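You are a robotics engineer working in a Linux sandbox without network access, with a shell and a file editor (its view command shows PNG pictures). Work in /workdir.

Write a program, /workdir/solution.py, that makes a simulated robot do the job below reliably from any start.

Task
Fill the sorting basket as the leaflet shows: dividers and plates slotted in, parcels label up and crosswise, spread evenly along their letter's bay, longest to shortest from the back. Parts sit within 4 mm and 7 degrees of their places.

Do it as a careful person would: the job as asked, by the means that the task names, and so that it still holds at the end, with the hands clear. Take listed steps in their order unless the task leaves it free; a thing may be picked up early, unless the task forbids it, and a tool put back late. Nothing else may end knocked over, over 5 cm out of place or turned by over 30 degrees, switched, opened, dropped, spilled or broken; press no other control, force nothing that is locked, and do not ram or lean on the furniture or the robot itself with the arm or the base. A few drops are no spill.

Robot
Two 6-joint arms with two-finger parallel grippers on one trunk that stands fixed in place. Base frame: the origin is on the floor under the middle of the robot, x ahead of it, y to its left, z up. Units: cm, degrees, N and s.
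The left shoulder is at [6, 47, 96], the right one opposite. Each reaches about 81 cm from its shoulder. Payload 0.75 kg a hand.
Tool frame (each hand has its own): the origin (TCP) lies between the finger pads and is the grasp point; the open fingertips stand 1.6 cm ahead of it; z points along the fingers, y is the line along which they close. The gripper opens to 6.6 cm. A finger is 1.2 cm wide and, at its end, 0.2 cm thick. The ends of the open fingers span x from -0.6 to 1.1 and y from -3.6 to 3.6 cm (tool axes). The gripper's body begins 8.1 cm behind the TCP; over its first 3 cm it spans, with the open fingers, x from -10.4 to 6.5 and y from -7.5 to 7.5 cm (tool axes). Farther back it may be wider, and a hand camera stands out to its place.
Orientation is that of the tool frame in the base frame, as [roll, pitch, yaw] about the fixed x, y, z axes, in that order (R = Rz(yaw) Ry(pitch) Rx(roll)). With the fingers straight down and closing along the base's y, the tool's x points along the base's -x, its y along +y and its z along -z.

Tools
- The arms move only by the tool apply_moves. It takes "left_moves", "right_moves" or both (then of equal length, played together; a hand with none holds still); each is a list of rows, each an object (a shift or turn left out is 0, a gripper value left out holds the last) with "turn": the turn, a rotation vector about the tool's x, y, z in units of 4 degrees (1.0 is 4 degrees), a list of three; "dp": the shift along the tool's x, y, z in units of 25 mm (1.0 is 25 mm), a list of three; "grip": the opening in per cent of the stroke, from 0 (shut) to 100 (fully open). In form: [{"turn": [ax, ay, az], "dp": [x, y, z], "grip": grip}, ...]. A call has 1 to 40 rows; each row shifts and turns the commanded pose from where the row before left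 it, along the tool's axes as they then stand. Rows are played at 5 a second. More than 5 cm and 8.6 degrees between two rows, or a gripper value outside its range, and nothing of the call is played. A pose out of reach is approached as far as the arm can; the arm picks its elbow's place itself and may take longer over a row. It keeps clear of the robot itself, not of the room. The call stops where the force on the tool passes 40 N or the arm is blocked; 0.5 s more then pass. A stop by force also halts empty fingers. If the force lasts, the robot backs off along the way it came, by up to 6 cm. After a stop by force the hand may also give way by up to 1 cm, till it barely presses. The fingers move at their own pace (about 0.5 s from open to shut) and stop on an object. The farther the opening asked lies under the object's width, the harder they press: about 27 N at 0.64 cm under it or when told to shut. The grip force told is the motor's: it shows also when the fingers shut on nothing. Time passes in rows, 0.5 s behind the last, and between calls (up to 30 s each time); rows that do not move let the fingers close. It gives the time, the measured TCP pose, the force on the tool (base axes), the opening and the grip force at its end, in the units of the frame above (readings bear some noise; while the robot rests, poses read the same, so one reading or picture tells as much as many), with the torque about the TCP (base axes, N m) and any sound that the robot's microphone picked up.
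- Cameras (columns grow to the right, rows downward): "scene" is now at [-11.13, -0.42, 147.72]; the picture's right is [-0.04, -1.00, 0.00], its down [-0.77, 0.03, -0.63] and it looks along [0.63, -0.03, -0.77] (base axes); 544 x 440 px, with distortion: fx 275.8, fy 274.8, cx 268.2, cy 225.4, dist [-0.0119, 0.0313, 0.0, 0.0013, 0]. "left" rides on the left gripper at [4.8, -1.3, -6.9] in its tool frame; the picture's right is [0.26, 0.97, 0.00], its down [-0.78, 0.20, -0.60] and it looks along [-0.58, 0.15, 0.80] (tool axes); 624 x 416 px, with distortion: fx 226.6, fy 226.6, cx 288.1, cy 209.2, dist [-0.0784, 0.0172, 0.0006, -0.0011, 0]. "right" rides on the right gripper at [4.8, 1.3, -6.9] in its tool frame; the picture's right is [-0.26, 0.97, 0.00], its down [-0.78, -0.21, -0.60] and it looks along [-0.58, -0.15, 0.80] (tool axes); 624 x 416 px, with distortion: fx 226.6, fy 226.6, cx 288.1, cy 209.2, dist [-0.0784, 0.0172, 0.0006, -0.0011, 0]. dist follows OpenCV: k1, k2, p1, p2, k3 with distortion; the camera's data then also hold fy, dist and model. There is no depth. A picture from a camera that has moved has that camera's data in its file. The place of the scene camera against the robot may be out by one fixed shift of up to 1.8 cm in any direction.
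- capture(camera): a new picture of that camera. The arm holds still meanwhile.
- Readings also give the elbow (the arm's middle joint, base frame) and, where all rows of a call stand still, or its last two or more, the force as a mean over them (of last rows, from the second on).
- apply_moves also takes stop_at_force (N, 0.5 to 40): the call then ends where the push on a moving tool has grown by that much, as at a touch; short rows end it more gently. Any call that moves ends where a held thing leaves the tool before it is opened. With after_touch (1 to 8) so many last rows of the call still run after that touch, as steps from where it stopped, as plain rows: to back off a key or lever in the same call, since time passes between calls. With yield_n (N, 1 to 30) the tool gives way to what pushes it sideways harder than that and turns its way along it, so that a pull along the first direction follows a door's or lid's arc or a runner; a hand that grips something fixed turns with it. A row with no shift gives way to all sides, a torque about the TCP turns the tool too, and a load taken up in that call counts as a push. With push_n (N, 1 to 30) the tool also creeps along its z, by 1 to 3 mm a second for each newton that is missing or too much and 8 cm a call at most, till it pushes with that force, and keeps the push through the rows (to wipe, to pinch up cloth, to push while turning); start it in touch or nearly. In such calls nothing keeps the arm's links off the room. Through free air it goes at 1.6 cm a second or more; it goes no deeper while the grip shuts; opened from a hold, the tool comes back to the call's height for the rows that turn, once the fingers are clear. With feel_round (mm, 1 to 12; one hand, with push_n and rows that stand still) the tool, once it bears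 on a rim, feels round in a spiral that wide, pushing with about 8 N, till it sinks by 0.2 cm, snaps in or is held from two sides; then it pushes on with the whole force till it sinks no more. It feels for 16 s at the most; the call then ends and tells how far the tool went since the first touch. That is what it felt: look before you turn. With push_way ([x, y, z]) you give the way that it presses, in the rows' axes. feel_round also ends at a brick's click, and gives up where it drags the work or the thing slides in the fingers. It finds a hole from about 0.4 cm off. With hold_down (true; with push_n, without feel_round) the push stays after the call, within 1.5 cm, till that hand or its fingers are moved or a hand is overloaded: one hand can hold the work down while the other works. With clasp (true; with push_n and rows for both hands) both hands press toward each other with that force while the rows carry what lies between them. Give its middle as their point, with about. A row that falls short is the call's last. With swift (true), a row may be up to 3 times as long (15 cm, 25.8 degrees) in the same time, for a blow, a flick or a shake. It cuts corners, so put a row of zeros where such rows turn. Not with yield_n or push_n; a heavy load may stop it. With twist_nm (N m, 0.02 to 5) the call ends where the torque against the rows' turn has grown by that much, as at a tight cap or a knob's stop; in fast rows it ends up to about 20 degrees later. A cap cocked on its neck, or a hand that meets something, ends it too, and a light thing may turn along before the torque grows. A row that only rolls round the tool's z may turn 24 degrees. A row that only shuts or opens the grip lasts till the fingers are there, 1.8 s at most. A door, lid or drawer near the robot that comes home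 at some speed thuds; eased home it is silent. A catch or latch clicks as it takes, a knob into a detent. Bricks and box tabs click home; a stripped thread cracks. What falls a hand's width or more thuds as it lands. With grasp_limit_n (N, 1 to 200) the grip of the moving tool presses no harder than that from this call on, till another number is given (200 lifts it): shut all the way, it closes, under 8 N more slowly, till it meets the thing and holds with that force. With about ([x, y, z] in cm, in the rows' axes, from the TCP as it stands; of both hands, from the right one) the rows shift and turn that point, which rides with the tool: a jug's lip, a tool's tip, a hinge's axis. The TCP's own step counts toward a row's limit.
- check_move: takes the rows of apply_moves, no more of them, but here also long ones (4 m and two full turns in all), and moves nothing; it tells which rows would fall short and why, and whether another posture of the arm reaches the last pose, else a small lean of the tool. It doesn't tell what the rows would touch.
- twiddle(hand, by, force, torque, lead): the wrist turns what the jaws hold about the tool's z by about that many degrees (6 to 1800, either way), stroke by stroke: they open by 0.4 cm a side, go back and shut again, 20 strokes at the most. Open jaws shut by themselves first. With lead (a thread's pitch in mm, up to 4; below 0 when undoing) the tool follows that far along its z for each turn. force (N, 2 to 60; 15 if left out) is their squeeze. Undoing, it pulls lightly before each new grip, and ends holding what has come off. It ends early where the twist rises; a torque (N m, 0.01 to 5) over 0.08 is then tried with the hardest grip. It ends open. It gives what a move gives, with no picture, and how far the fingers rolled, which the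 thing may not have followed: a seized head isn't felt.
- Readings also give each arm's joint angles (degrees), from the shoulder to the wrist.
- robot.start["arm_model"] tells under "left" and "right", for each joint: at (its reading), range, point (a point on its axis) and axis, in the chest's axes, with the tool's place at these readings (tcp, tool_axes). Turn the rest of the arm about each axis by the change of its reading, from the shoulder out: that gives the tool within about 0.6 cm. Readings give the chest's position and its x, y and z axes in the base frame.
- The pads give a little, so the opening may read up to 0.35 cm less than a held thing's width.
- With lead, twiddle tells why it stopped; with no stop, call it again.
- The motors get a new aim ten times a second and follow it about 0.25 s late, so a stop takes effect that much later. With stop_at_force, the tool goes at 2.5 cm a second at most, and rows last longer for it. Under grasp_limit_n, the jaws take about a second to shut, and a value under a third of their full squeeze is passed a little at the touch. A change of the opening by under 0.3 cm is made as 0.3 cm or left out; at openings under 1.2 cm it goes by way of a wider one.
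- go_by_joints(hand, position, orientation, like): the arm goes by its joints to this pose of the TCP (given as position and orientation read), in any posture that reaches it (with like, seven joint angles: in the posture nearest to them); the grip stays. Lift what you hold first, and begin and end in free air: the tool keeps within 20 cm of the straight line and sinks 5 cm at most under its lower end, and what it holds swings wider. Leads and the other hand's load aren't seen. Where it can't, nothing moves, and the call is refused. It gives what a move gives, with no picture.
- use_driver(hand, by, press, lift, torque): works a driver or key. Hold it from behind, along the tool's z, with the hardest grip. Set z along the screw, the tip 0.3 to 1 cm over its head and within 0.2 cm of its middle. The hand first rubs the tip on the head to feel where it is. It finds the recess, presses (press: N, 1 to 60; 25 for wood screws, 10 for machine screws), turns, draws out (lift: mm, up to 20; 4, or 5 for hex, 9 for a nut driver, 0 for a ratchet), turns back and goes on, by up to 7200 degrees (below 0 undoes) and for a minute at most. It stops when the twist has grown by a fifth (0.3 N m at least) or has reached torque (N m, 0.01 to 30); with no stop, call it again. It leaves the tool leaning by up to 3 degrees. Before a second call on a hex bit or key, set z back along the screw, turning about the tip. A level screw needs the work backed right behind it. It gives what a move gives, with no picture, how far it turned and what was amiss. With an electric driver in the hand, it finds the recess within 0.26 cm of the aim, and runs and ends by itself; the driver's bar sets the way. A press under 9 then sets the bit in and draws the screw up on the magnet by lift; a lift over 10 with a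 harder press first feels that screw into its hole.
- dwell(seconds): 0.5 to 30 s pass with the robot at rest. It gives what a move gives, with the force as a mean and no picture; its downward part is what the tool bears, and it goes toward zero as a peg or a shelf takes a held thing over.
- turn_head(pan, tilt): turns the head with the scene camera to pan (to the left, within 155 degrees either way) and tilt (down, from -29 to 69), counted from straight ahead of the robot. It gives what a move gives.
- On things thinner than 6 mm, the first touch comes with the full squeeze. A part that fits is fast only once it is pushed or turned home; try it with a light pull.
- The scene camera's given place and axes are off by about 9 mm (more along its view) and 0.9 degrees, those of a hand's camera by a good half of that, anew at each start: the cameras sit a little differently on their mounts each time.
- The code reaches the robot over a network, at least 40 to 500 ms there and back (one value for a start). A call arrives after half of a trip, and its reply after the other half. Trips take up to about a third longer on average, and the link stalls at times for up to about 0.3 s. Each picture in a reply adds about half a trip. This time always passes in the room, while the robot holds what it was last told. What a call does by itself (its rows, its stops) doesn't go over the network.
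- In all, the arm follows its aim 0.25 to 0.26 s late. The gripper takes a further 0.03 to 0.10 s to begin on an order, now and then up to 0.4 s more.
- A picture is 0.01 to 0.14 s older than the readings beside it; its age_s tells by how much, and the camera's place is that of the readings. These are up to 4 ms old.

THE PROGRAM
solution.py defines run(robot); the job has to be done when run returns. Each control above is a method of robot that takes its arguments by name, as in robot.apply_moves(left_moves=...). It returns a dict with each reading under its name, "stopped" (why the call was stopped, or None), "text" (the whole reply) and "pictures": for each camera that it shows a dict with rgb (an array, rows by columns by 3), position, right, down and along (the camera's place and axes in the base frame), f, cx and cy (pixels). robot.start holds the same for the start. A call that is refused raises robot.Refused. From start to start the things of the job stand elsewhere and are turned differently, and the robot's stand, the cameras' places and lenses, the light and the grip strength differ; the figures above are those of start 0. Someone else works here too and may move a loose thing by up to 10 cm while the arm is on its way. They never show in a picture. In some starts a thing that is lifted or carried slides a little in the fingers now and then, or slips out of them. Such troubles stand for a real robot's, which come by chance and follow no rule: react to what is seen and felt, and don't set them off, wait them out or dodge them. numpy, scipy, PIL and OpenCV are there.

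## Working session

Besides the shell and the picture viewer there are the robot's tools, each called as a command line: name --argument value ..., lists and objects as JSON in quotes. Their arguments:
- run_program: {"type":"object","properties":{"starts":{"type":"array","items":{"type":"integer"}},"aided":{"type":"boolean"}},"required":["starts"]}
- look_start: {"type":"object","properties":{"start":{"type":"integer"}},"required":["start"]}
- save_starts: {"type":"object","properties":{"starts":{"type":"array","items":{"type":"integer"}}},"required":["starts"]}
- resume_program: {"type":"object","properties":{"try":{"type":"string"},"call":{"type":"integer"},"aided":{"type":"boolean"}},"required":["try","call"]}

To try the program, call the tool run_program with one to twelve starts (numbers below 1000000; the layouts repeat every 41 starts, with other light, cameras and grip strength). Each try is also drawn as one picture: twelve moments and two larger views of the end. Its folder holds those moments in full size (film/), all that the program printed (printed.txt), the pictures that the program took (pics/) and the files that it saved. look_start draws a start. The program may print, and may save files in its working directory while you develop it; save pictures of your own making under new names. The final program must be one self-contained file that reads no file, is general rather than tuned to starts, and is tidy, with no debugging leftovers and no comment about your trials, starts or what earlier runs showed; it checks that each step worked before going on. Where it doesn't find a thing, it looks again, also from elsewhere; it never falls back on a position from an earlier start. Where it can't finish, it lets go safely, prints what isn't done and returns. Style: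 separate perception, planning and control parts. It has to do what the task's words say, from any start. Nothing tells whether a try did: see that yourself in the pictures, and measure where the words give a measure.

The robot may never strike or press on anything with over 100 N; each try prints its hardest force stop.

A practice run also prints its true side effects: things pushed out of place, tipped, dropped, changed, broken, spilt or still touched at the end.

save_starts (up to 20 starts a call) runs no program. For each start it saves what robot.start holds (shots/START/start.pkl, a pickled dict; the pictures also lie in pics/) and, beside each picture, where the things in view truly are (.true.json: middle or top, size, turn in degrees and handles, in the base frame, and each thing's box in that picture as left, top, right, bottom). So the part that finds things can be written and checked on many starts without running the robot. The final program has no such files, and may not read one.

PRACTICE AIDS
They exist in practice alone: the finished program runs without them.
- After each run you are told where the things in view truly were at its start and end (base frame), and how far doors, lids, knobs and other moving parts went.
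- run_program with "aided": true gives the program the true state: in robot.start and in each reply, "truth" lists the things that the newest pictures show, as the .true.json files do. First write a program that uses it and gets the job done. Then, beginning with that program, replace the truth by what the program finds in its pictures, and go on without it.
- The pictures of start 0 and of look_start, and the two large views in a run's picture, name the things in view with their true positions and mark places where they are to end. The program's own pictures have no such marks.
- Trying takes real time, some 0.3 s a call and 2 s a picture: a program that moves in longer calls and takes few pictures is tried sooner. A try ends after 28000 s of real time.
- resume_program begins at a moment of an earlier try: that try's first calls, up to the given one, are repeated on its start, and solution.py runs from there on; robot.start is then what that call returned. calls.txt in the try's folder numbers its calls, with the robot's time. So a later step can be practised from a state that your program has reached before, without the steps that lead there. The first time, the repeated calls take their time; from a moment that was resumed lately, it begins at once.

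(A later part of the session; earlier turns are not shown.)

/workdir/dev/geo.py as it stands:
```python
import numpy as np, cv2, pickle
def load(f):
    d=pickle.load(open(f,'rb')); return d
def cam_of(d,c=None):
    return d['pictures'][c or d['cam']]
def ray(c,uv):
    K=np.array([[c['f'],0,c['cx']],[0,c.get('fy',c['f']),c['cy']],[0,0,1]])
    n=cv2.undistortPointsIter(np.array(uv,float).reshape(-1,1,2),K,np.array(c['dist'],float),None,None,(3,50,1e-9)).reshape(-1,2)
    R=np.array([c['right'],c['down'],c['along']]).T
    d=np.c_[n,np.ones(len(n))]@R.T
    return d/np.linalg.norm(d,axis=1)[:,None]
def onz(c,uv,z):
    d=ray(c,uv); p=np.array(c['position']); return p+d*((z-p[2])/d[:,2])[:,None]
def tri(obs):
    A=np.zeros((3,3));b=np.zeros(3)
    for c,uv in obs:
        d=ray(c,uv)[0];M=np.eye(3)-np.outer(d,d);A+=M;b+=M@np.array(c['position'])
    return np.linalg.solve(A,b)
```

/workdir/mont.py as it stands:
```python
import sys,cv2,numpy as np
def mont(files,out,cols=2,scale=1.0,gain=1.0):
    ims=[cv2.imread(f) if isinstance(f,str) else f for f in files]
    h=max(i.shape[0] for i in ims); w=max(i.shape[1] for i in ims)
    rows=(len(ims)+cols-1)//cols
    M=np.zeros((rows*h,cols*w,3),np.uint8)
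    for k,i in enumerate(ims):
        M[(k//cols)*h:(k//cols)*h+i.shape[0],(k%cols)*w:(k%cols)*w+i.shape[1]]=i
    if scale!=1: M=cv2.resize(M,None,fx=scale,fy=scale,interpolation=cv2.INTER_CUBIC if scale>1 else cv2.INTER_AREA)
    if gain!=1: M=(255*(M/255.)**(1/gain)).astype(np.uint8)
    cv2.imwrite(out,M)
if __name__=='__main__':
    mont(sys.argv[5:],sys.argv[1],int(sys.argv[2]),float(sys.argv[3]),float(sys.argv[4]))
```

```bash
cd /workdir
cat > dev/base.py <<'E'
import numpy as np, cv2, pickle, time
from scipy.spatial.transform import Rotation as Rot
np.set_printoptions(precision=2,suppress=True,linewidth=200)
def rpy(o): return Rot.from_euler('xyz',o,degrees=True).as_matrix()
def rv(v): return Rot.from_rotvec(np.radians(v)).as_matrix()
def logR(R): return np.degrees(Rot.from_matrix(R).as_rotvec())
def Rx(a): return rv([a,0,0])
def Ry(a): return rv([0,a,0])
def Rz(a): return rv([0,0,a])
DOWN=np.diag([-1.,1,-1])
SH={'left':np.array([6,47,96.]),'right':np.array([6,-47,96.])}
SG={'left':-1,'right':1}
LO=np.array([-175,-104,2,-175,-105,-175.]);HI=np.array([175,70,178,175,126,175.])
def fk(h,q):
    s=SG[h];R=Rz(s*q[0])@Ry(q[1]);e=SH[h]+R@[5.96,0,30];R=R@Ry(q[2]);w=e+R@[0,0,30]
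    R=R@Rz(s*q[3])@Ry(q[4])@Rz(s*q[5]);return w+R@[0,0,19.98],R,e,w
def ik(h,p,R):
    s=SG[h];w=np.array(p)-R[:,2]*19.98-SH[h];r=np.hypot(w[0],w[1]);d=np.linalg.norm(w)
    L=np.hypot(5.96,30);o=np.degrees(np.arctan2(5.96,30))
    c=(d*d-L*L-900)/(60*L)
    if abs(c)>1: return None
    b=np.arccos(c);az=np.degrees(np.arctan2(w[1],w[0]))
    q2=np.degrees(np.arctan2(r,w[2])-np.arctan2(30*np.sin(b),L+30*np.cos(b)))-o;q3=np.degrees(b)+o
    M=(Rz(az)@Ry(q2+q3)).T@R
    q5=np.degrees(np.arccos(np.clip(M[2,2],-1,1)));q4=np.degrees(np.arctan2(M[1,2],M[0,2]));q6=np.degrees(np.arctan2(M[2,1],-M[2,0]))
    return np.array([s*az,q2,q3,s*q4,q5,s*q6])
def ok(h,p,R):
    q=ik(h,p,R); return q is not None and (q>LO).all() and (q<HI).all() and q[2]>20
def lean(h,p,t,yaw=0):
    "tool leaning t degrees from vertical, fingers pointing away from the shoulder"
    d=np.array(p)-SH[h];a=np.degrees(np.arctan2(d[1],d[0]))
    return Rz(a)@Ry(-t)@Rz(yaw-a)@DOWN
class Arms:
    def __init__(s,robot):
        s.r=robot; s.last=robot.start; s.log=[]
        s.cmd={h:(np.array(s.last[h+'_position'],float),rpy(s.last[h+'_orientation'])) for h in('left','right')}
    def pose(s,h): return np.array(s.last[h+'_position'],float),rpy(s.last[h+'_orientation'])
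    def q(s,h): return np.delete(np.array(s.last[h+'_joint angles']),2)
    def sync(s,h,p,R):
        q=ik(h,p,R)
        s.last=s.r.go_by_joints(hand=h,position=list(map(float,p)),orientation=list(map(float,Rot.from_matrix(R).as_euler('xyz',degrees=True))),like=list(map(float,np.insert(q,2,0))))
        s.cmd[h]=(np.array(p,float),R); s.report(h)
    def rows(s,h,p,R,step=3.0,ang=7.0,grip=None,joint=False):
        p0,R0=s.cmd[h]; p=np.array(p,float)
        w=logR(R0.T@R)
        n=max(1,int(np.ceil(max(np.linalg.norm(p-p0)/step,np.linalg.norm(w)/ang))))
        path=[(p0+(p-p0)*i/n,R0@rv(w*i/n)) for i in range(n+1)]
        if joint or not all(ok(h,*x) for x in path[1:]):
            q0,q1=ik(h,p0,R0),ik(h,p,R); n=int(n*1.5)+1
            while True:
                path=[fk(h,q0+(q1-q0)*i/n)[:2] for i in range(n+1)]
                if all(np.linalg.norm(a[0]-b[0])<4.9 and np.linalg.norm(logR(a[1].T@b[1]))<8.4 for a,b in zip(path,path[1:])): break
                n+=2
        out=[]
        for a,b in zip(path,path[1:]):
            row={'dp':list(map(float,a[1].T@(b[0]-a[0])/2.5)),'turn':list(map(float,logR(a[1].T@b[1])/4))}
            if grip is not None: row['grip']=grip
            out.append(row)
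        return out
    def report(s,h):
        p,R=s.cmd[h];q,Q=s.pose(h)
        qc,qm=ik(h,p,R),ik(h,q,Q)
        s.log.append((h,p,R,{k:v for k,v in s.last.items() if k not in('pictures','truth','text')}))
        print(h[0],s.last['time_s'],'cmd',p,'err',q-p,np.round(logR(Q@R.T),1),'dq',None if qm is None or qc is None else qm-qc,'F',s.last[h+'_wrist_force'],'w',s.last[h+'_width'],s.last['stopped'])
    def move(s,h,p,R,step=3.0,ang=7.0,grip=None,joint=False,**kw):
        if not ok(h,p,R): print('UNREACHABLE',h,p,ik(h,p,R)); return None
        rows=s.rows(h,p,R,step,ang,grip,joint)
        for i in range(0,len(rows),40):
            s.last=s.r.apply_moves(**{h+'_moves':rows[i:i+40]},**kw)
        s.cmd[h]=(np.array(p,float),R); s.report(h)
        return s.last
    def grip(s,h,g,**kw):
        s.last=s.r.apply_moves(**{h+'_moves':[{'grip':g}]},**kw); s.report(h)
    def snap(s,cam,name):
        r=s.r.capture(camera=cam)
        d=dict(r); d['cmd']=dict(s.cmd); d['name']=name; d['cam']=cam
        for k,v in s.last.items():
            if k not in d: d[k]=v
        pickle.dump(d,open(name+'.pkl','wb'))
        cv2.imwrite(name+'.png',r['pictures'][cam]['rgb'][:,:,::-1])
        return r
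E
cat > dev/e2.py <<'E'
def run(robot):
    A=Arms(robot)
    B=np.array([40.0,1.0,0])
    A.sync('right',[35,-42,105],DOWN)
    A.sync('left',[35,20,105],DOWN)
    k=0
    for h in('left','right'):
        s=1 if h=='left' else -1
        for (x,y,z,t,yaw) in [(0,8,106,10,0),(-3,0,104,15,0),(0,0,104,15,-45),(4,0,103,15,-90),(6,4,101,15,-140),(8,0,98,15,-170),(8,10,98,10,-170),(2,6,94,5,-170),(0,6,93,0,-90),(4,6,92,10,-30),(8,6,93,15,0),(13,11,96,15,0),(13,0,96,25,0),(2,6,93,5,60),(0,10,102,5,90),(0,15,104,5,0)]:
            p=B+[x,s*y,z]
            if A.move(h,p,lean(h,p,t,s*yaw),joint=True): A.snap(h,f'b{k:02d}')
            k+=1
        if h=='left':
            for j,(p,t) in enumerate([([64,30,97],40),([66,19,91],45),([68,18,89],45),([68,16,90],50),([67,27,88],40),([70,27,89],40),([68,37,87],40),([68,46,87],40),([72,37,98],50),([72,27,99],58),([72,19,100],65),([66,30,100],45)]):
                if A.move(h,p,lean(h,p,t,-15)): A.snap(h,f'leaf{j:02d}')
        A.move(h,[35,s*42,105],DOWN)
    # look at the other gripper
    p=np.array([38,-8,103.]);
    for j,yaw in enumerate([0,45,90,135]):
        A.move('right',p,Rz(yaw)@DOWN)
        A.move('left',[38,12,108],Rx(-90)@Rz(0)@DOWN@Ry(20)); A.snap('left',f'g{j}'); A.snap('scene',f'gs{j}')
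    pickle.dump(A.log,open('log.pkl','wb'))
E
cat dev/base.py dev/e2.py > solution.py
```

```text
(no output)
```

run_program --starts '[31]' --aided true

```text
start 31: the program ran to its end; ended at 132 s after 98 calls; force stops 0; side effects: none; picture: runs/005_start31/film.png
truly, at the start (base frame, cm): basket divider middle [40.0, -35.0, 79.7], turned -90.0 degrees; basket divider middle [40.0, -40.2, 79.7], turned -90.0 degrees; blue letter plate middle [45.0, -26.5, 78.5], turned -90.0 degrees; green letter plate middle [54.0, -26.5, 78.5], turned -90.0 degrees; yellow letter plate middle [49.5, -26.5, 78.5], turned -90.0 degrees; thick parcel middle [43.5, 41.8, 77.8], turned 93.0 degrees; flat parcel middle [35.5, -27.0, 76.7], turned -98.0 degrees; roll parcel middle [26.5, 27.5, 77.0], turned -78.0 degrees; tiny parcel middle [49.8, 39.4, 76.7], turned -65.0 degrees; long parcel middle [26.5, 38.5, 77.3], turned -95.0 degrees; short parcel middle [44.2, 27.8, 77.1], turned -86.0 degrees; slim parcel middle [34.6, 42.6, 76.8], turned -174.0 degrees; wide parcel middle [26.5, -27.0, 77.1], turned -83.0 degrees; square parcel middle [35.3, 28.5, 77.4], turned -94.0 degrees; stubby parcel middle [61.7, 14.2, 76.4], turned -50.0 degrees; sorting basket middle [41.2, 1.0, 82.2], turned -90.0 degrees
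truly, at the end (base frame, cm): basket divider middle [40.0, -35.0, 79.7], turned -90.0 degrees; basket divider middle [40.0, -40.2, 79.7], turned -90.0 degrees; blue letter plate middle [45.0, -26.5, 78.5], turned -90.0 degrees; green letter plate middle [54.0, -26.5, 78.5], turned -90.0 degrees; yellow letter plate middle [49.5, -26.5, 78.5], turned -90.0 degrees; thick parcel middle [43.5, 41.8, 77.8], turned 93.0 degrees; flat parcel middle [35.5, -27.0, 76.7], turned -98.0 degrees; roll parcel middle [26.5, 27.5, 77.0], turned -78.0 degrees; tiny parcel middle [49.8, 39.4, 76.7], turned -65.0 degrees; long parcel middle [26.5, 38.5, 77.3], turned -95.0 degrees; short parcel middle [44.2, 27.8, 77.1], turned -86.0 degrees; slim parcel middle [34.6, 42.6, 76.8], turned -174.0 degrees; wide parcel middle [26.5, -27.0, 77.1], turned -83.0 degrees; square parcel middle [35.3, 28.5, 77.4], turned -94.0 degrees; stubby parcel middle [61.7, 14.2, 76.4], turned -50.0 degrees; sorting basket middle [41.2, 1.0, 82.2], turned -90.0 degrees
 0.17  2.13  0.3   0.05 -0.06  0.32] F [6.1, 5.8, 0.5] w 6.61 None
r 88.2 cmd [42. -5. 94.] err [-0.03 -0.01 -1.03] [-0.7  0.6  0.3] dq [ 0.02  0.98  0.16 -0.01 -0.23 -0.24] F [-1.7, -0.9, 1.2] w 6.61 None
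r 92.8 cmd [40. -5. 93.] err [-0.04 -0.19 -0.84] [-0.8  0.6 -0.1] dq [-0.08  0.66  0.42 -0.04 -0.08  0.03] F [-4.0, -4.9, -0.2] w 6.61 None
r 96.4 cmd [44. -5. 92.] err [-0.39 -0.13 -2.29] [-1.8  1.7  0.5] dq [ 0.16  2.11  0.37  0.14  0.03 -0.32] F [4.5, 5.8, -0.3] w 6.61 None
r 98.9 cmd [48. -5. 93.] err [-0.42 -0.32 -1.07] [-1.4  1.3  0.6] dq [ 0.05  0.53  0.78  0.05  0.56 -0.62] F [-4.3, -4.0, -0.4] w 6.61 None
r 100.7 cmd [ 53. -10.  96.] err [-0.38 -0.14 -1.5 ] [-0.8  1.1  0. ] dq [ 0.1   0.18  2.31  0.08 -1.11  0.09] F [-0.2, 0.0, -0.2] w 6.61 None
UNREACHABLE right [53.  1. 96.] None
r 104.4 cmd [42. -5. 93.] err [-0.18 -0.18 -2.11] [-1.9  1.5  0.5] dq [ 0.04  2.1   0.16 -0.06  0.12 -0.43] F [5.2, 6.4, 0.2] w 6.61 None
r 106.8 cmd [ 40.  -9. 102.] err [ 0.17  0.36 -1.84] [-1.3  1.   0.3] dq [ 0.17  2.23 -0.26 -0.1  -0.29 -0.19] F [4.0, 5.3, 0.3] w 6.61 None
r 111.6 cmd [ 40. -14. 104.] err [ 0.14  0.22 -1.6 ] [-1.4  1.4 -0.1] dq [ 0.09  1.98 -0.08 -0.03  0.06  0.15] F [2.6, 4.1, 1.2] w 6.61 None
r 114.6 cmd [ 35. -42. 105.] err [ 0.12  0.21 -0.79] [-0.1  0.7 -0.2] dq [ 0.34  0.85  0.67  0.03 -0.82  0.54] F [3.2, 0.7, 0.2] w 6.61 None
r 117.6 cmd [ 38.  -8. 103.] err [-0.05 -0.35 -0.9 ] [-0.8  0.8  0.2] dq [-0.25 -0.1   1.91  0.1  -0.68 -0.44] F [-4.0, -4.1, -1.6] w 6.61 None
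l 121.1 cmd [ 38.  12. 108.] err [-0.2   0.32 -0.98] [1.5 1.  0.1] dq [-0.29 -0.    1.31 -1.01 -0.32  0.24] F [-2.5, 0.4, 0.2] w 6.61 None
r 123.7 cmd [ 38.  -8. 103.] err [ 0.02 -0.16 -0.88] [-0.8  0.9 -0.3] dq [-0.18  0.53  0.8   0.12 -0.14  0.14] F [-0.1, 0.4, 0.7] w 6.61 None
l 124.5 cmd [ 38.  12. 108.] err [-0.1   0.29 -0.89] [1.3 0.9 0.1] dq [-0.31  0.14  1.03 -0.85 -0.22  0.16] F [-1.9, 0.5, -0.6] w 6.61 None
r 127.0 cmd [ 38.  -8. 103.] err [ 0.05 -0.05 -1.08] [-0.8  0.7 -0.5] dq [-0.1   0.63  1.02  0.04 -0.58  0.41] F [2.4, 2.9, 1.7] w 6.61 None
l 127.9 cmd [ 38.  12. 108.] err [-0.07  0.28 -0.86] [ 1.2  0.9 -0. ] dq [-0.31  0.25  0.86 -0.81 -0.08  0.12] F [-1.9, 0.7, -0.1] w 6.61 None
r 130.3 cmd [ 38.  -8. 103.] err [-0.02 -0.1  -1.04] [-1.1  0.8 -0.3] dq [-0.03  0.66  0.9  -0.07 -0.24  0.26] F [-1.6, -3.2, -0.1] w 6.61 None
l 131.2 cmd [ 38.  12. 108.] err [-0.04  0.26 -0.85] [ 1.2  0.9 -0. ] dq [-0.3   0.3   0.76 -0.81 -0.09  0.17] F [-1.4, 0.4, 0.0] w 6.61 None
```

```bash
cd /workdir; ls runs/005_start31/*.png | tr '\n' ' ' | sed 's#runs/005_start31/##g'; grep -c UNREACH runs/005_start31/printed.txt; python3 - <<'E'
import cv2,glob
from mont import mont
fs=sorted(glob.glob('runs/005_start31/leaf*.png'))
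mont([cv2.imread(f)[::-1,::-1] for f in fs],'tmp/m.png',3,0.8,1.0)
E
```

```text
b00.png b01.png b02.png b04.png b06.png b07.png b08.png b09.png b10.png b11.png b12.png b13.png b14.png b15.png b16.png b17.png b18.png b20.png b22.png b23.png b24.png b25.png b26.png b27.png b29.png b30.png b31.png film.png g0.png g1.png g2.png g3.png gs0.png gs1.png gs2.png gs3.png leaf00.png leaf01.png leaf02.png leaf03.png leaf04.png leaf05.png leaf06.png leaf07.png leaf08.png leaf09.png leaf10.png leaf11.png 5
```

View /workdir/tmp/m.png

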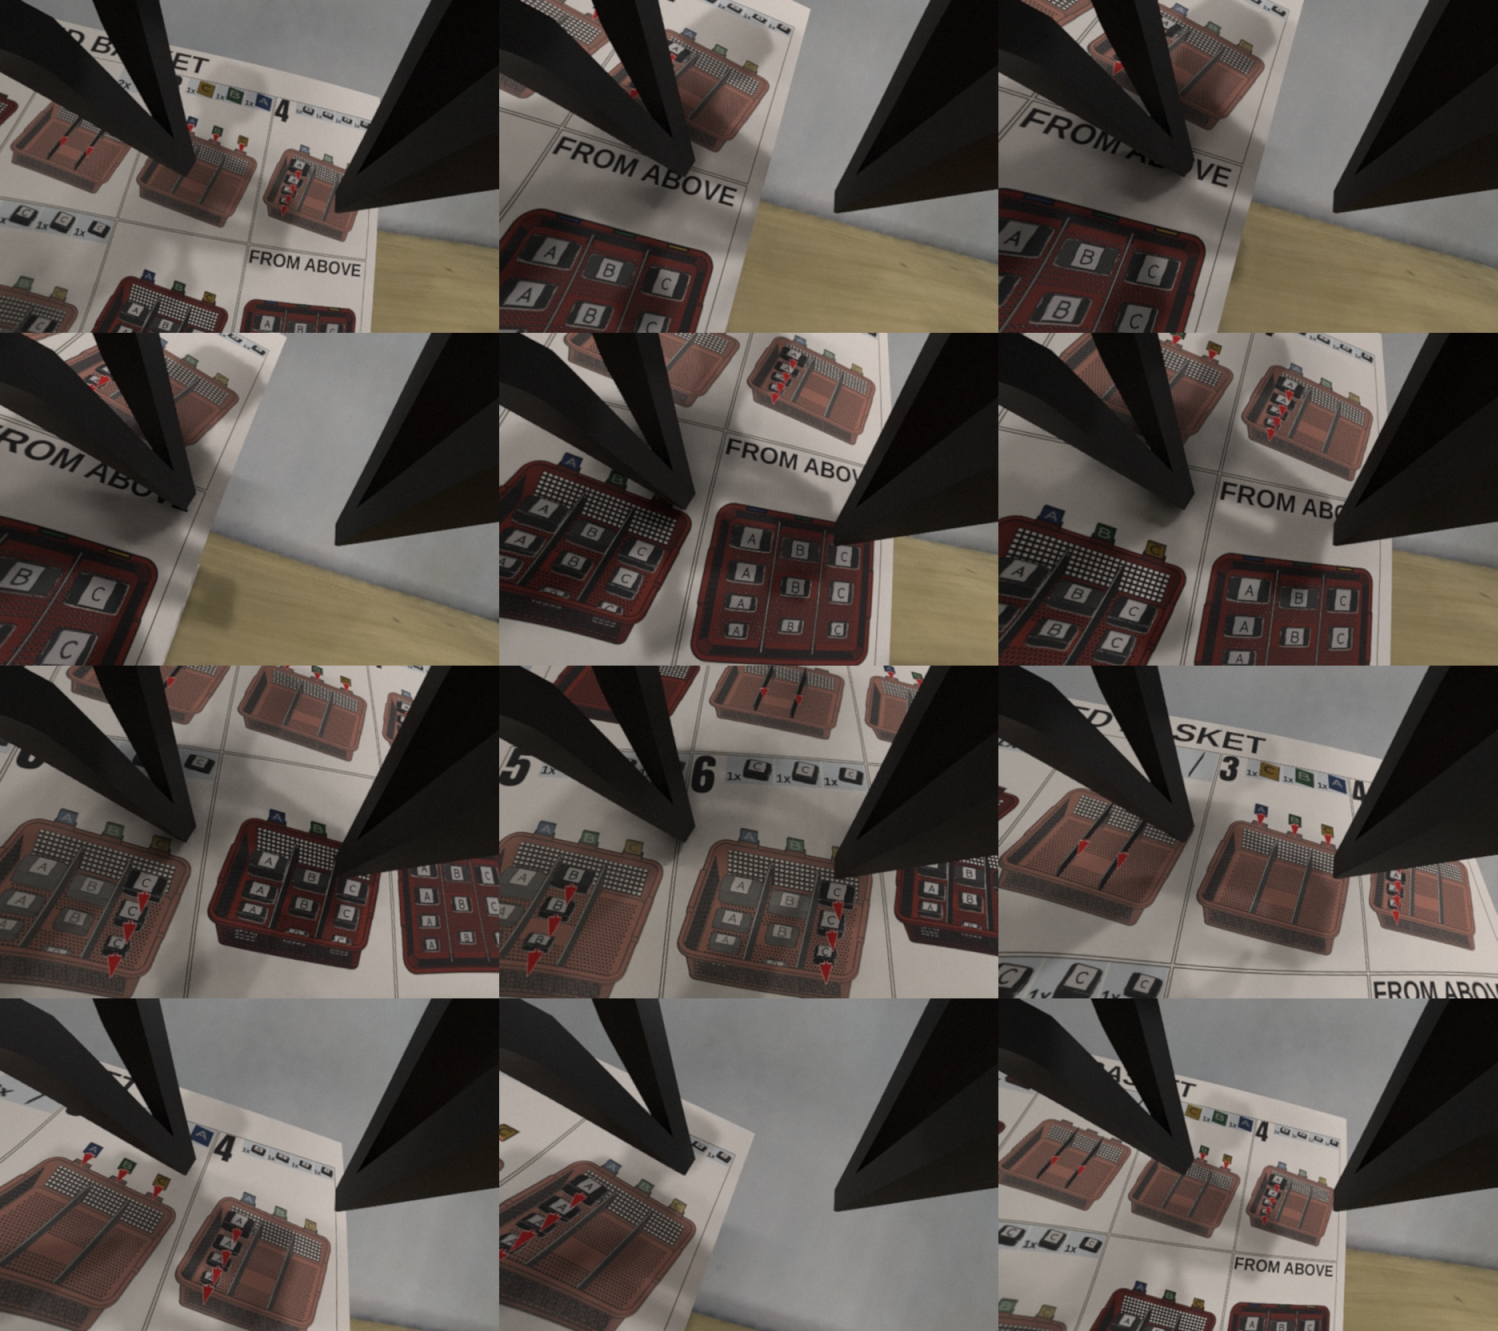

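```bash
cd /workdir
python3 - <<'E'
import cv2,glob
from mont import mont
fs=[f'runs/005_start31/b{i:02d}.png' for i in (0,2,4,6,7,8,10,11,12)]
mont([cv2.imread(f) for f in fs],'tmp/m.png',3,1,1.4)
E
```

```text
(no output)
```

View /workdir/tmp/m.png

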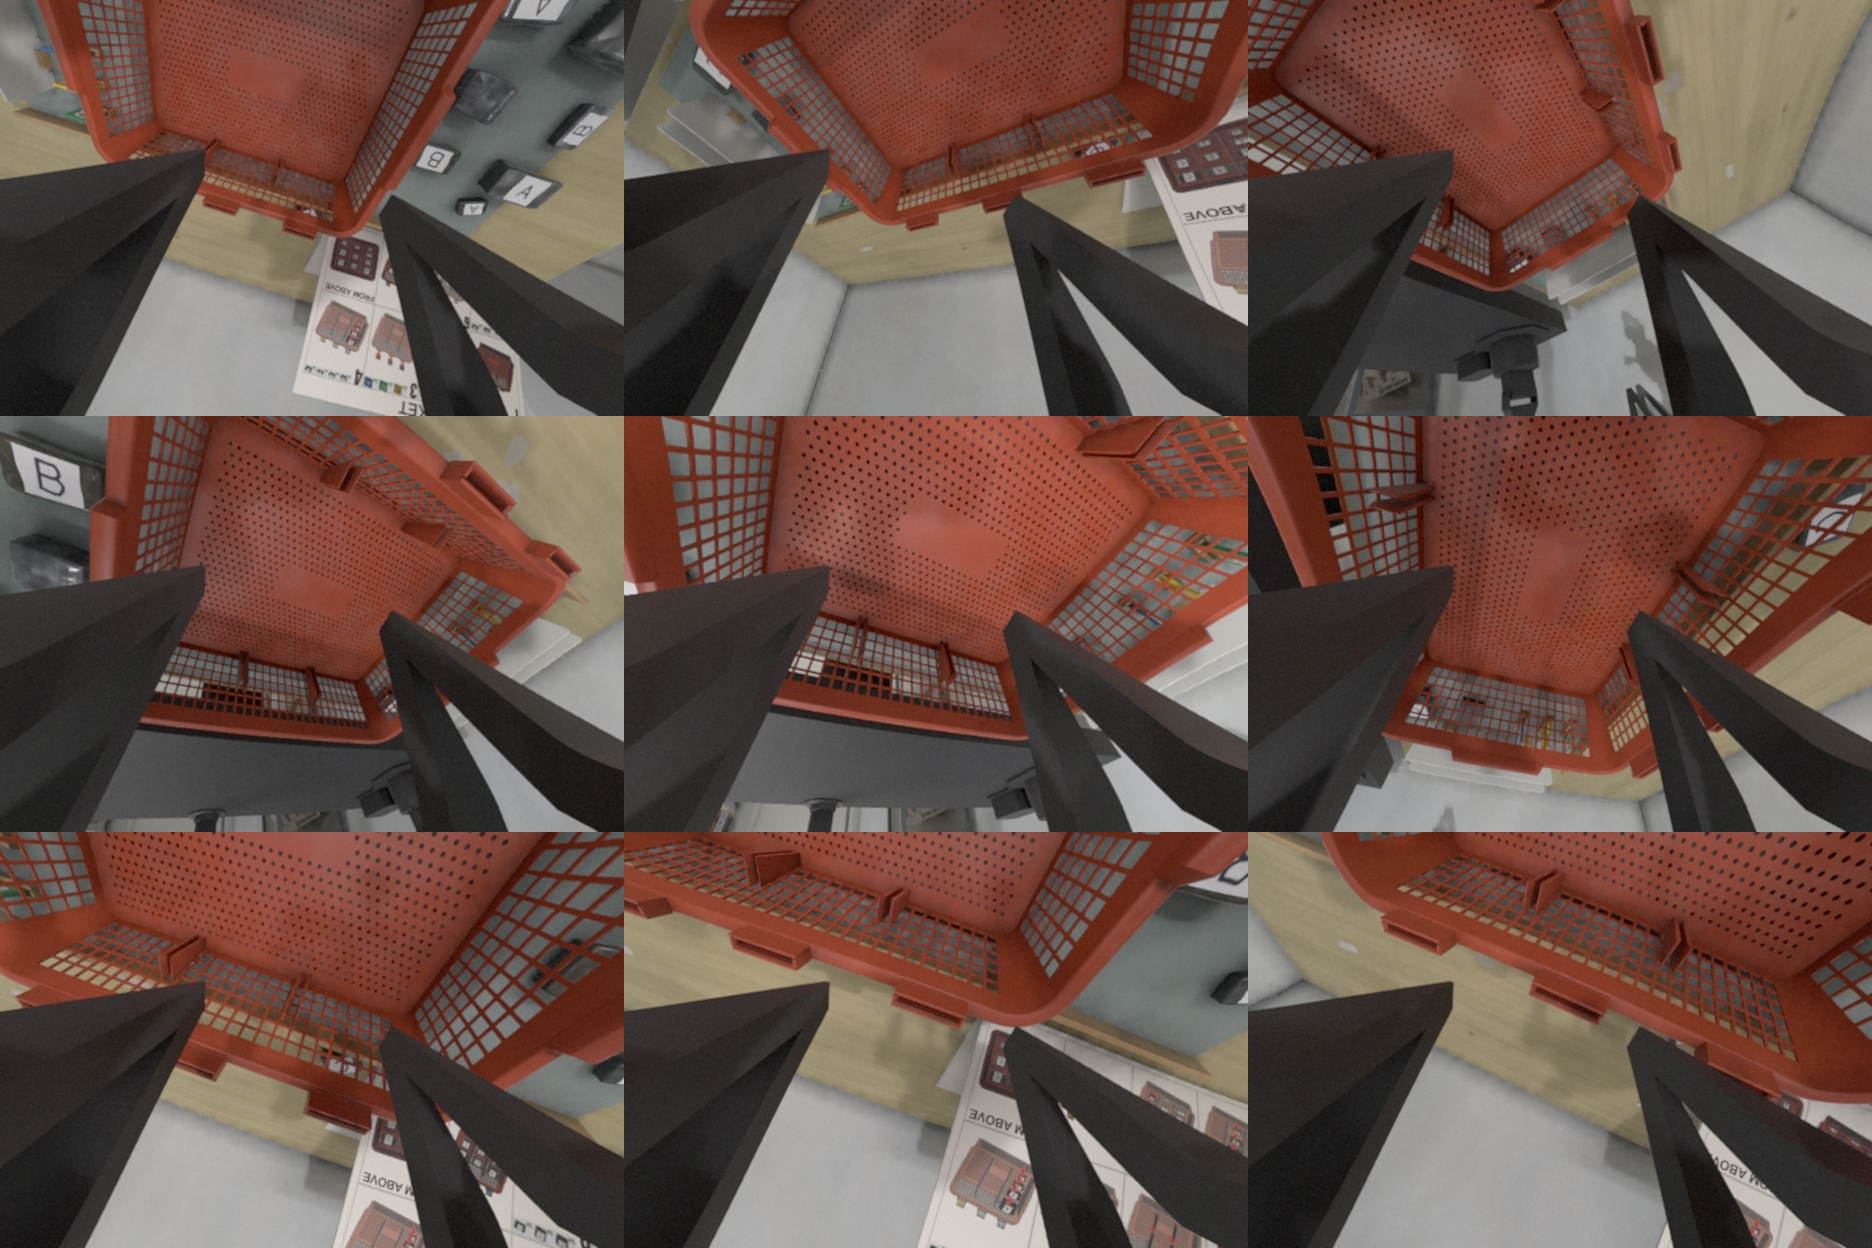

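```bash
cd /workdir; cat >> dev/geo.py <<'E'
def proj(c,P,R=None,t=None):
    R=np.array([c['right'],c['down'],c['along']]).T if R is None else R
    t=np.array(c['position']) if t is None else t
    X=(np.array(P,float).reshape(-1,3)-t)@R
    z=np.maximum(X[:,2],1e-3);x=X[:,0]/z;y=X[:,1]/z;r2=np.minimum(x*x+y*y,4);k1,k2,p1,p2,k3=c['dist']
    g=1+k1*r2+k2*r2*r2+k3*r2**3
    u=x*g+2*p1*x*y+p2*(r2+2*x*x);v=y*g+p1*(r2+2*y*y)+2*p2*x*y
    return np.c_[c['f']*u+c['cx'],c.get('fy',c['f'])*v+c['cy']]
def rect(c,O,U,V,w,h,ppc,R=None,t=None,img=None):
    i,j=np.meshgrid(np.arange(int(w*ppc))/ppc,np.arange(int(h*ppc))/ppc)
    P=np.array(O)+i[...,None]*np.array(U)+j[...,None]*np.array(V)
    uv=proj(c,P,R,t).reshape(i.shape+(2,)).astype(np.float32)
    return cv2.remap(c['rgb'] if img is None else img,uv[...,0],uv[...,1],cv2.INTER_CUBIC)
E
python3 - <<'E'
import sys; sys.path.insert(0,'dev')
from geo import *
from mont import mont
import glob
for s in range(0,40,3):
    p=load(f'shots/{s}/start.pkl')['pictures']
    print(s,[(k,v['f'],v.get('fy'),v['cx'],v['cy'],v['rgb'].shape[:2],v['model'],list(map(float,v['dist'][:2]))) for k,v in p.items() if k!='right'])
ims=[]
for i in (7,8,23,24):
    c=cam_of(load(f'runs/005_start31/b{i:02d}.pkl'))
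    ims.append(rect(c,[56,21,76.1],[0,-1,0],[-1,0,0],40,32,20)[:,:,::-1])
mont(ims,'tmp/m.png',2,1,1.4)
E
```

```text
0 [('scene', 275.8, 274.8, 268.2, 225.4, (440, 544), 'radial', [-0.0119, 0.0313]), ('left', 226.6, 226.6, 288.1, 209.2, (416, 624), 'radial', [-0.0784, 0.0172])]
3 [('scene', 276.3, 275.3, 268.2, 225.4, (440, 544), 'radial', [-0.0119, 0.0313]), ('left', 226.6, 226.6, 288.1, 209.2, (416, 624), 'radial', [-0.0784, 0.0172])]
6 [('scene', 253.2, 252.4, 268.2, 225.4, (440, 544), 'radial', [-0.0119, 0.0313]), ('left', 226.6, 226.6, 288.1, 209.2, (416, 624), 'radial', [-0.0784, 0.0172])]
9 [('scene', 213.3, 212.6, 268.2, 225.4, (440, 544), 'radial', [-0.0119, 0.0313]), ('left', 226.6, 226.6, 288.1, 209.2, (416, 624), 'radial', [-0.0784, 0.0172])]
12 [('scene', 256.4, 255.5, 268.2, 225.4, (440, 544), 'radial', [-0.0119, 0.0313]), ('left', 226.6, 226.6, 288.1, 209.2, (416, 624), 'radial', [-0.0784, 0.0172])]
15 [('scene', 212.6, 211.9, 268.2, 225.4, (440, 544), 'radial', [-0.0119, 0.0313]), ('left', 226.6, 226.6, 288.1, 209.2, (416, 624), 'radial', [-0.0784, 0.0172])]
18 [('scene', 257.6, 256.8, 268.2, 225.4, (440, 544), 'radial', [-0.0119, 0.0313]), ('left', 226.6, 226.6, 288.1, 209.2, (416, 624), 'radial', [-0.0784, 0.0172])]
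21 [('scene', 226.3, 225.6, 268.2, 225.4, (440, 544), 'radial', [-0.0119, 0.0313]), ('left', 226.6, 226.6, 288.1, 209.2, (416, 624), 'radial', [-0.0784, 0.0172])]
24 [('scene', 286.4, 285.4, 268.2, 225.4, (440, 544), 'radial', [-0.0119, 0.0313]), ('left', 226.6, 226.6, 288.1, 209.2, (416, 624), 'radial', [-0.0784, 0.0172])]
27 [('scene', 236.5, 235.8, 268.2, 225.4, (440, 544), 'radial', [-0.0119, 0.0313]), ('left', 226.6, 226.6, 288.1, 209.2, (416, 624), 'radial', [-0.0784, 0.0172])]
30 [('scene', 228.4, 227.6, 268.2, 225.4, (440, 544), 'radial', [-0.0119, 0.0313]), ('left', 226.6, 226.6, 288.1, 209.2, (416, 624), 'radial', [-0.0784, 0.0172])]
33 [('scene', 283.6, 282.7, 268.2, 225.4, (440, 544), 'radial', [-0.0119, 0.0313]), ('left', 226.6, 226.6, 288.1, 209.2, (416, 624), 'radial', [-0.0784, 0.0172])]
36 [('scene', 254.9, 254.1, 268.2, 225.4, (440, 544), 'radial', [-0.0119, 0.0313]), ('left', 226.6, 226.6, 288.1, 209.2, (416, 624), 'radial', [-0.0784, 0.0172])]
39 [('scene', 249.2, 248.4, 268.2, 225.4, (440, 544), 'radial', [-0.0119, 0.0313]), ('left', 226.6, 226.6, 288.1, 209.2, (416, 624), 'radial', [-0.0784, 0.0172])]
```

View /workdir/tmp/m.png

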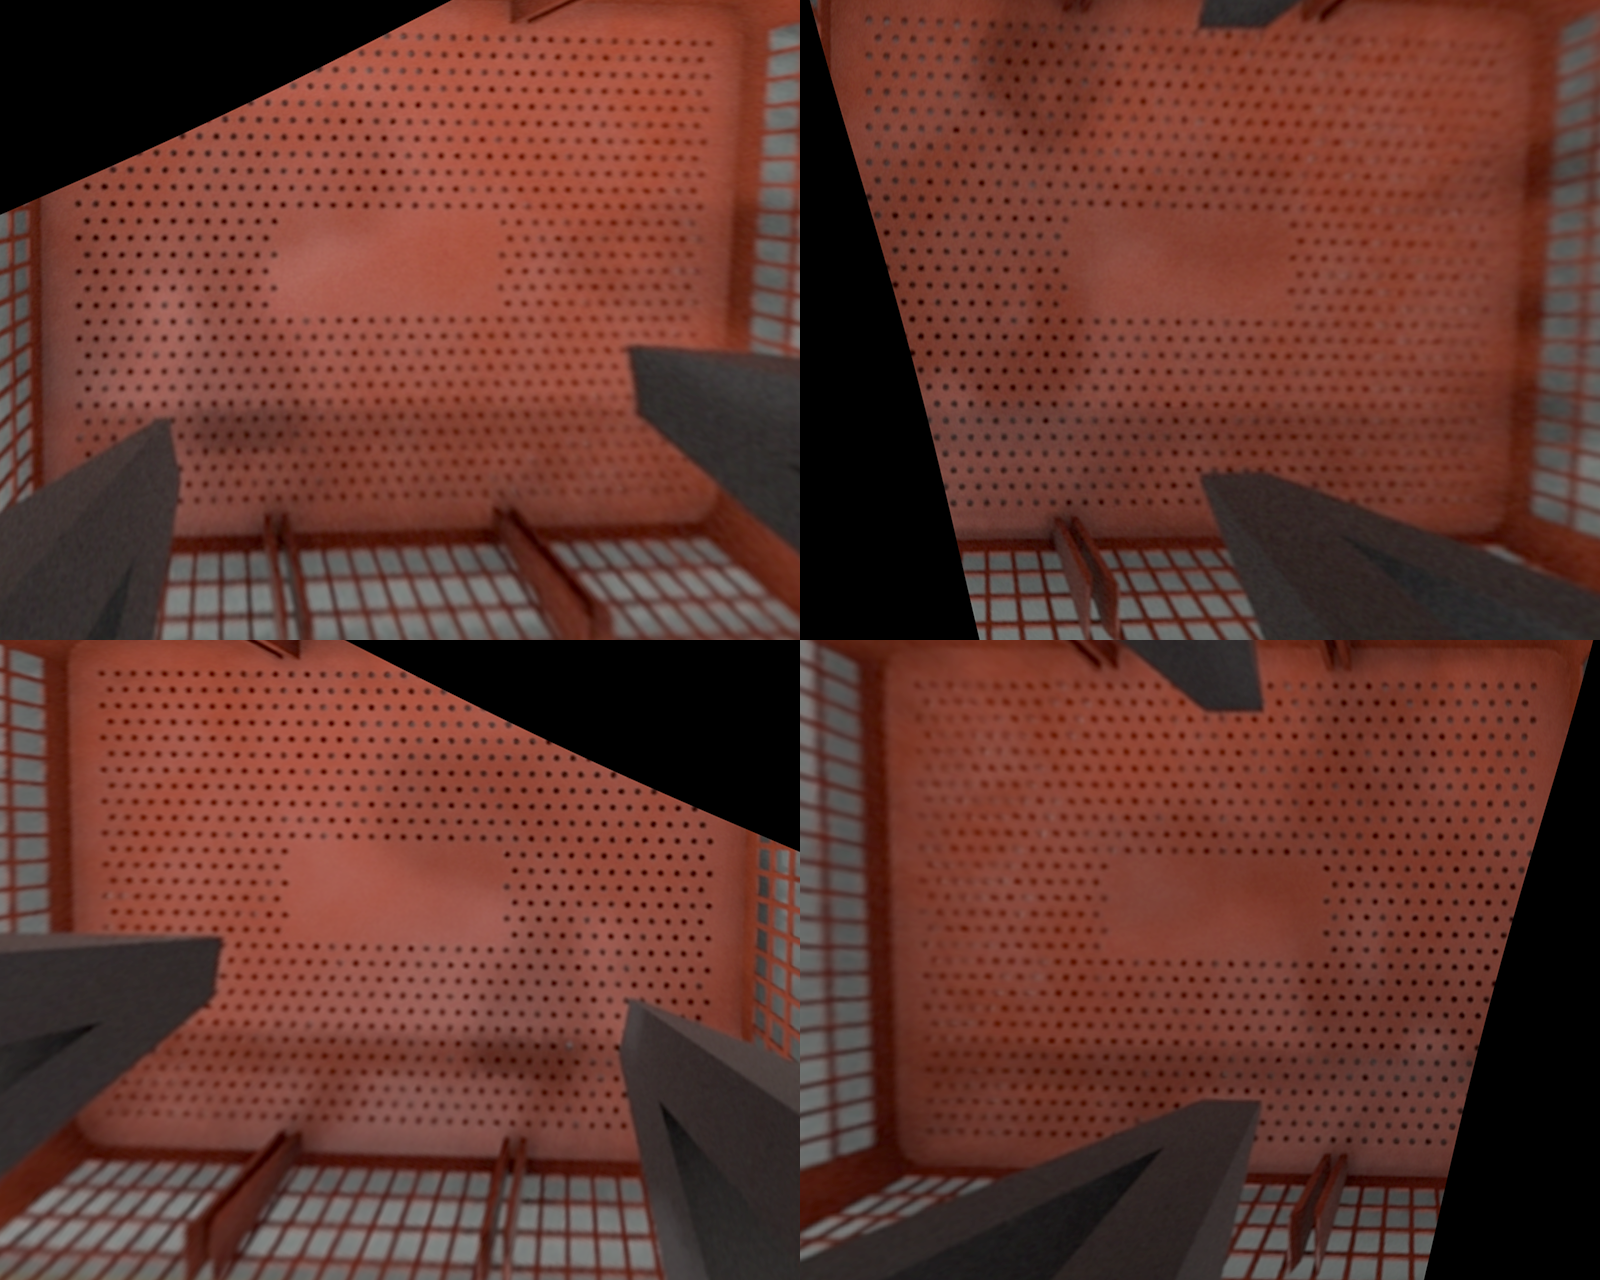

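```bash
cd /workdir; python3 - <<'E'
import sys; sys.path.insert(0,'dev')
from geo import *
from base import *
import collections
C=collections.defaultdict(list)
for s in range(40):
    st=load(f'shots/{s}/start.pkl');p=st['pictures']
    for h in('left','right'):
        v=p[h];R=rpy(st[h+'_orientation'])
        C[(h,v['f'],v['cx'],v['cy'],v['rgb'].shape[:2],tuple(np.round(R.T@(v['position']-st[h+'_position']),1).tolist()),tuple(np.round(R.T@v['along'],2).tolist()))].append(s)
for k,v in C.items(): print(k,v)
from mont import mont
mont([f'shots/{s}/pics/000_left.png' for s in range(0,40,2)]+[f'shots/31/pics/000_left.png'],'tmp/m.png',6,0.42,1.3)
E
```

```text
('left', 226.6, 288.1, 209.2, (416, 624), (4.7, -1.2, -7.0), (-0.58, 0.15, 0.8)) [0, 2, 3, 4, 7, 11, 17, 24, 27]
('right', 226.6, 288.1, 209.2, (416, 624), (4.7, 1.4, -6.9), (-0.58, -0.15, 0.8)) [0, 3, 11]
('left', 226.6, 288.1, 209.2, (416, 624), (4.8, -1.3, -7.0), (-0.58, 0.15, 0.8)) [1, 6, 9, 10, 16, 18, 20, 34, 38, 39]
('right', 226.6, 288.1, 209.2, (416, 624), (4.7, 1.1, -6.9), (-0.58, -0.15, 0.8)) [1]
('right', 226.6, 288.1, 209.2, (416, 624), (4.7, 1.3, -6.9), (-0.58, -0.15, 0.8)) [2, 19, 26, 36, 37]
('right', 226.6, 288.1, 209.2, (416, 624), (4.8, 1.4, -6.9), (-0.58, -0.15, 0.8)) [4, 7, 12, 17, 22, 24, 27, 32]
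('left', 226.6, 288.1, 209.2, (416, 624), (4.9, -1.3, -7.0), (-0.58, 0.15, 0.8)) [5, 21, 25]
('right', 226.6, 288.1, 209.2, (416, 624), (4.8, 1.2, -6.9), (-0.58, -0.15, 0.8)) [5, 6, 15, 16, 21]
('left', 226.6, 288.1, 209.2, (416, 624), (4.8, -1.4, -7.0), (-0.58, 0.15, 0.8)) [8, 31, 35]
('right', 226.6, 288.1, 209.2, (416, 624), (4.8, 1.1, -6.9), (-0.58, -0.15, 0.8)) [8, 18, 38]
('right', 226.6, 288.1, 209.2, (416, 624), (4.7, 1.2, -6.9), (-0.58, -0.15, 0.8)) [9, 28, 31, 34, 35]
('right', 226.6, 288.1, 209.2, (416, 624), (4.9, 1.2, -6.9), (-0.58, -0.15, 0.8)) [10, 14, 20, 25]
('left', 226.6, 288.1, 209.2, (416, 624), (4.8, -1.2, -7.0), (-0.58, 0.15, 0.8)) [12, 22, 30]
('left', 226.6, 288.1, 209.2, (416, 624), (4.7, -1.3, -7.0), (-0.58, 0.15, 0.8)) [13, 19, 23, 26, 33, 36, 37]
('right', 226.6, 288.1, 209.2, (416, 624), (4.7, 1.2, -6.9), (-0.58, -0.16, 0.8)) [13]
('left', 226.6, 288.1, 209.2, (416, 624), (4.9, -1.2, -7.0), (-0.57, 0.15, 0.8)) [14]
('left', 226.6, 288.1, 209.2, (416, 624), (4.8, -1.3, -6.9), (-0.58, 0.15, 0.8)) [15]
('right', 226.6, 288.1, 209.2, (416, 624), (4.6, 1.3, -6.9), (-0.58, -0.15, 0.8)) [23]
('left', 226.6, 288.1, 209.2, (416, 624), (4.7, -1.3, -7.1), (-0.58, 0.15, 0.8)) [28]
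('left', 226.6, 288.1, 209.2, (416, 624), (4.9, -1.2, -7.0), (-0.58, 0.15, 0.8)) [29]
('right', 226.6, 288.1, 209.2, (416, 624), (4.7, 1.2, -6.6), (-0.58, -0.15, 0.8)) [29]
('right', 226.6, 288.1, 209.2, (416, 624), (4.8, 1.3, -6.7), (-0.58, -0.15, 0.8)) [30]
('left', 226.6, 288.1, 209.2, (416, 624), (4.8, -1.2, -6.9), (-0.58, 0.15, 0.8)) [32]
('right', 226.6, 288.1, 209.2, (416, 624), (4.6, 1.2, -6.9), (-0.58, -0.15, 0.8)) [33]
('right', 226.6, 288.1, 209.2, (416, 624), (4.9, 1.3, -6.9), (-0.58, -0.15, 0.8)) [39]
```

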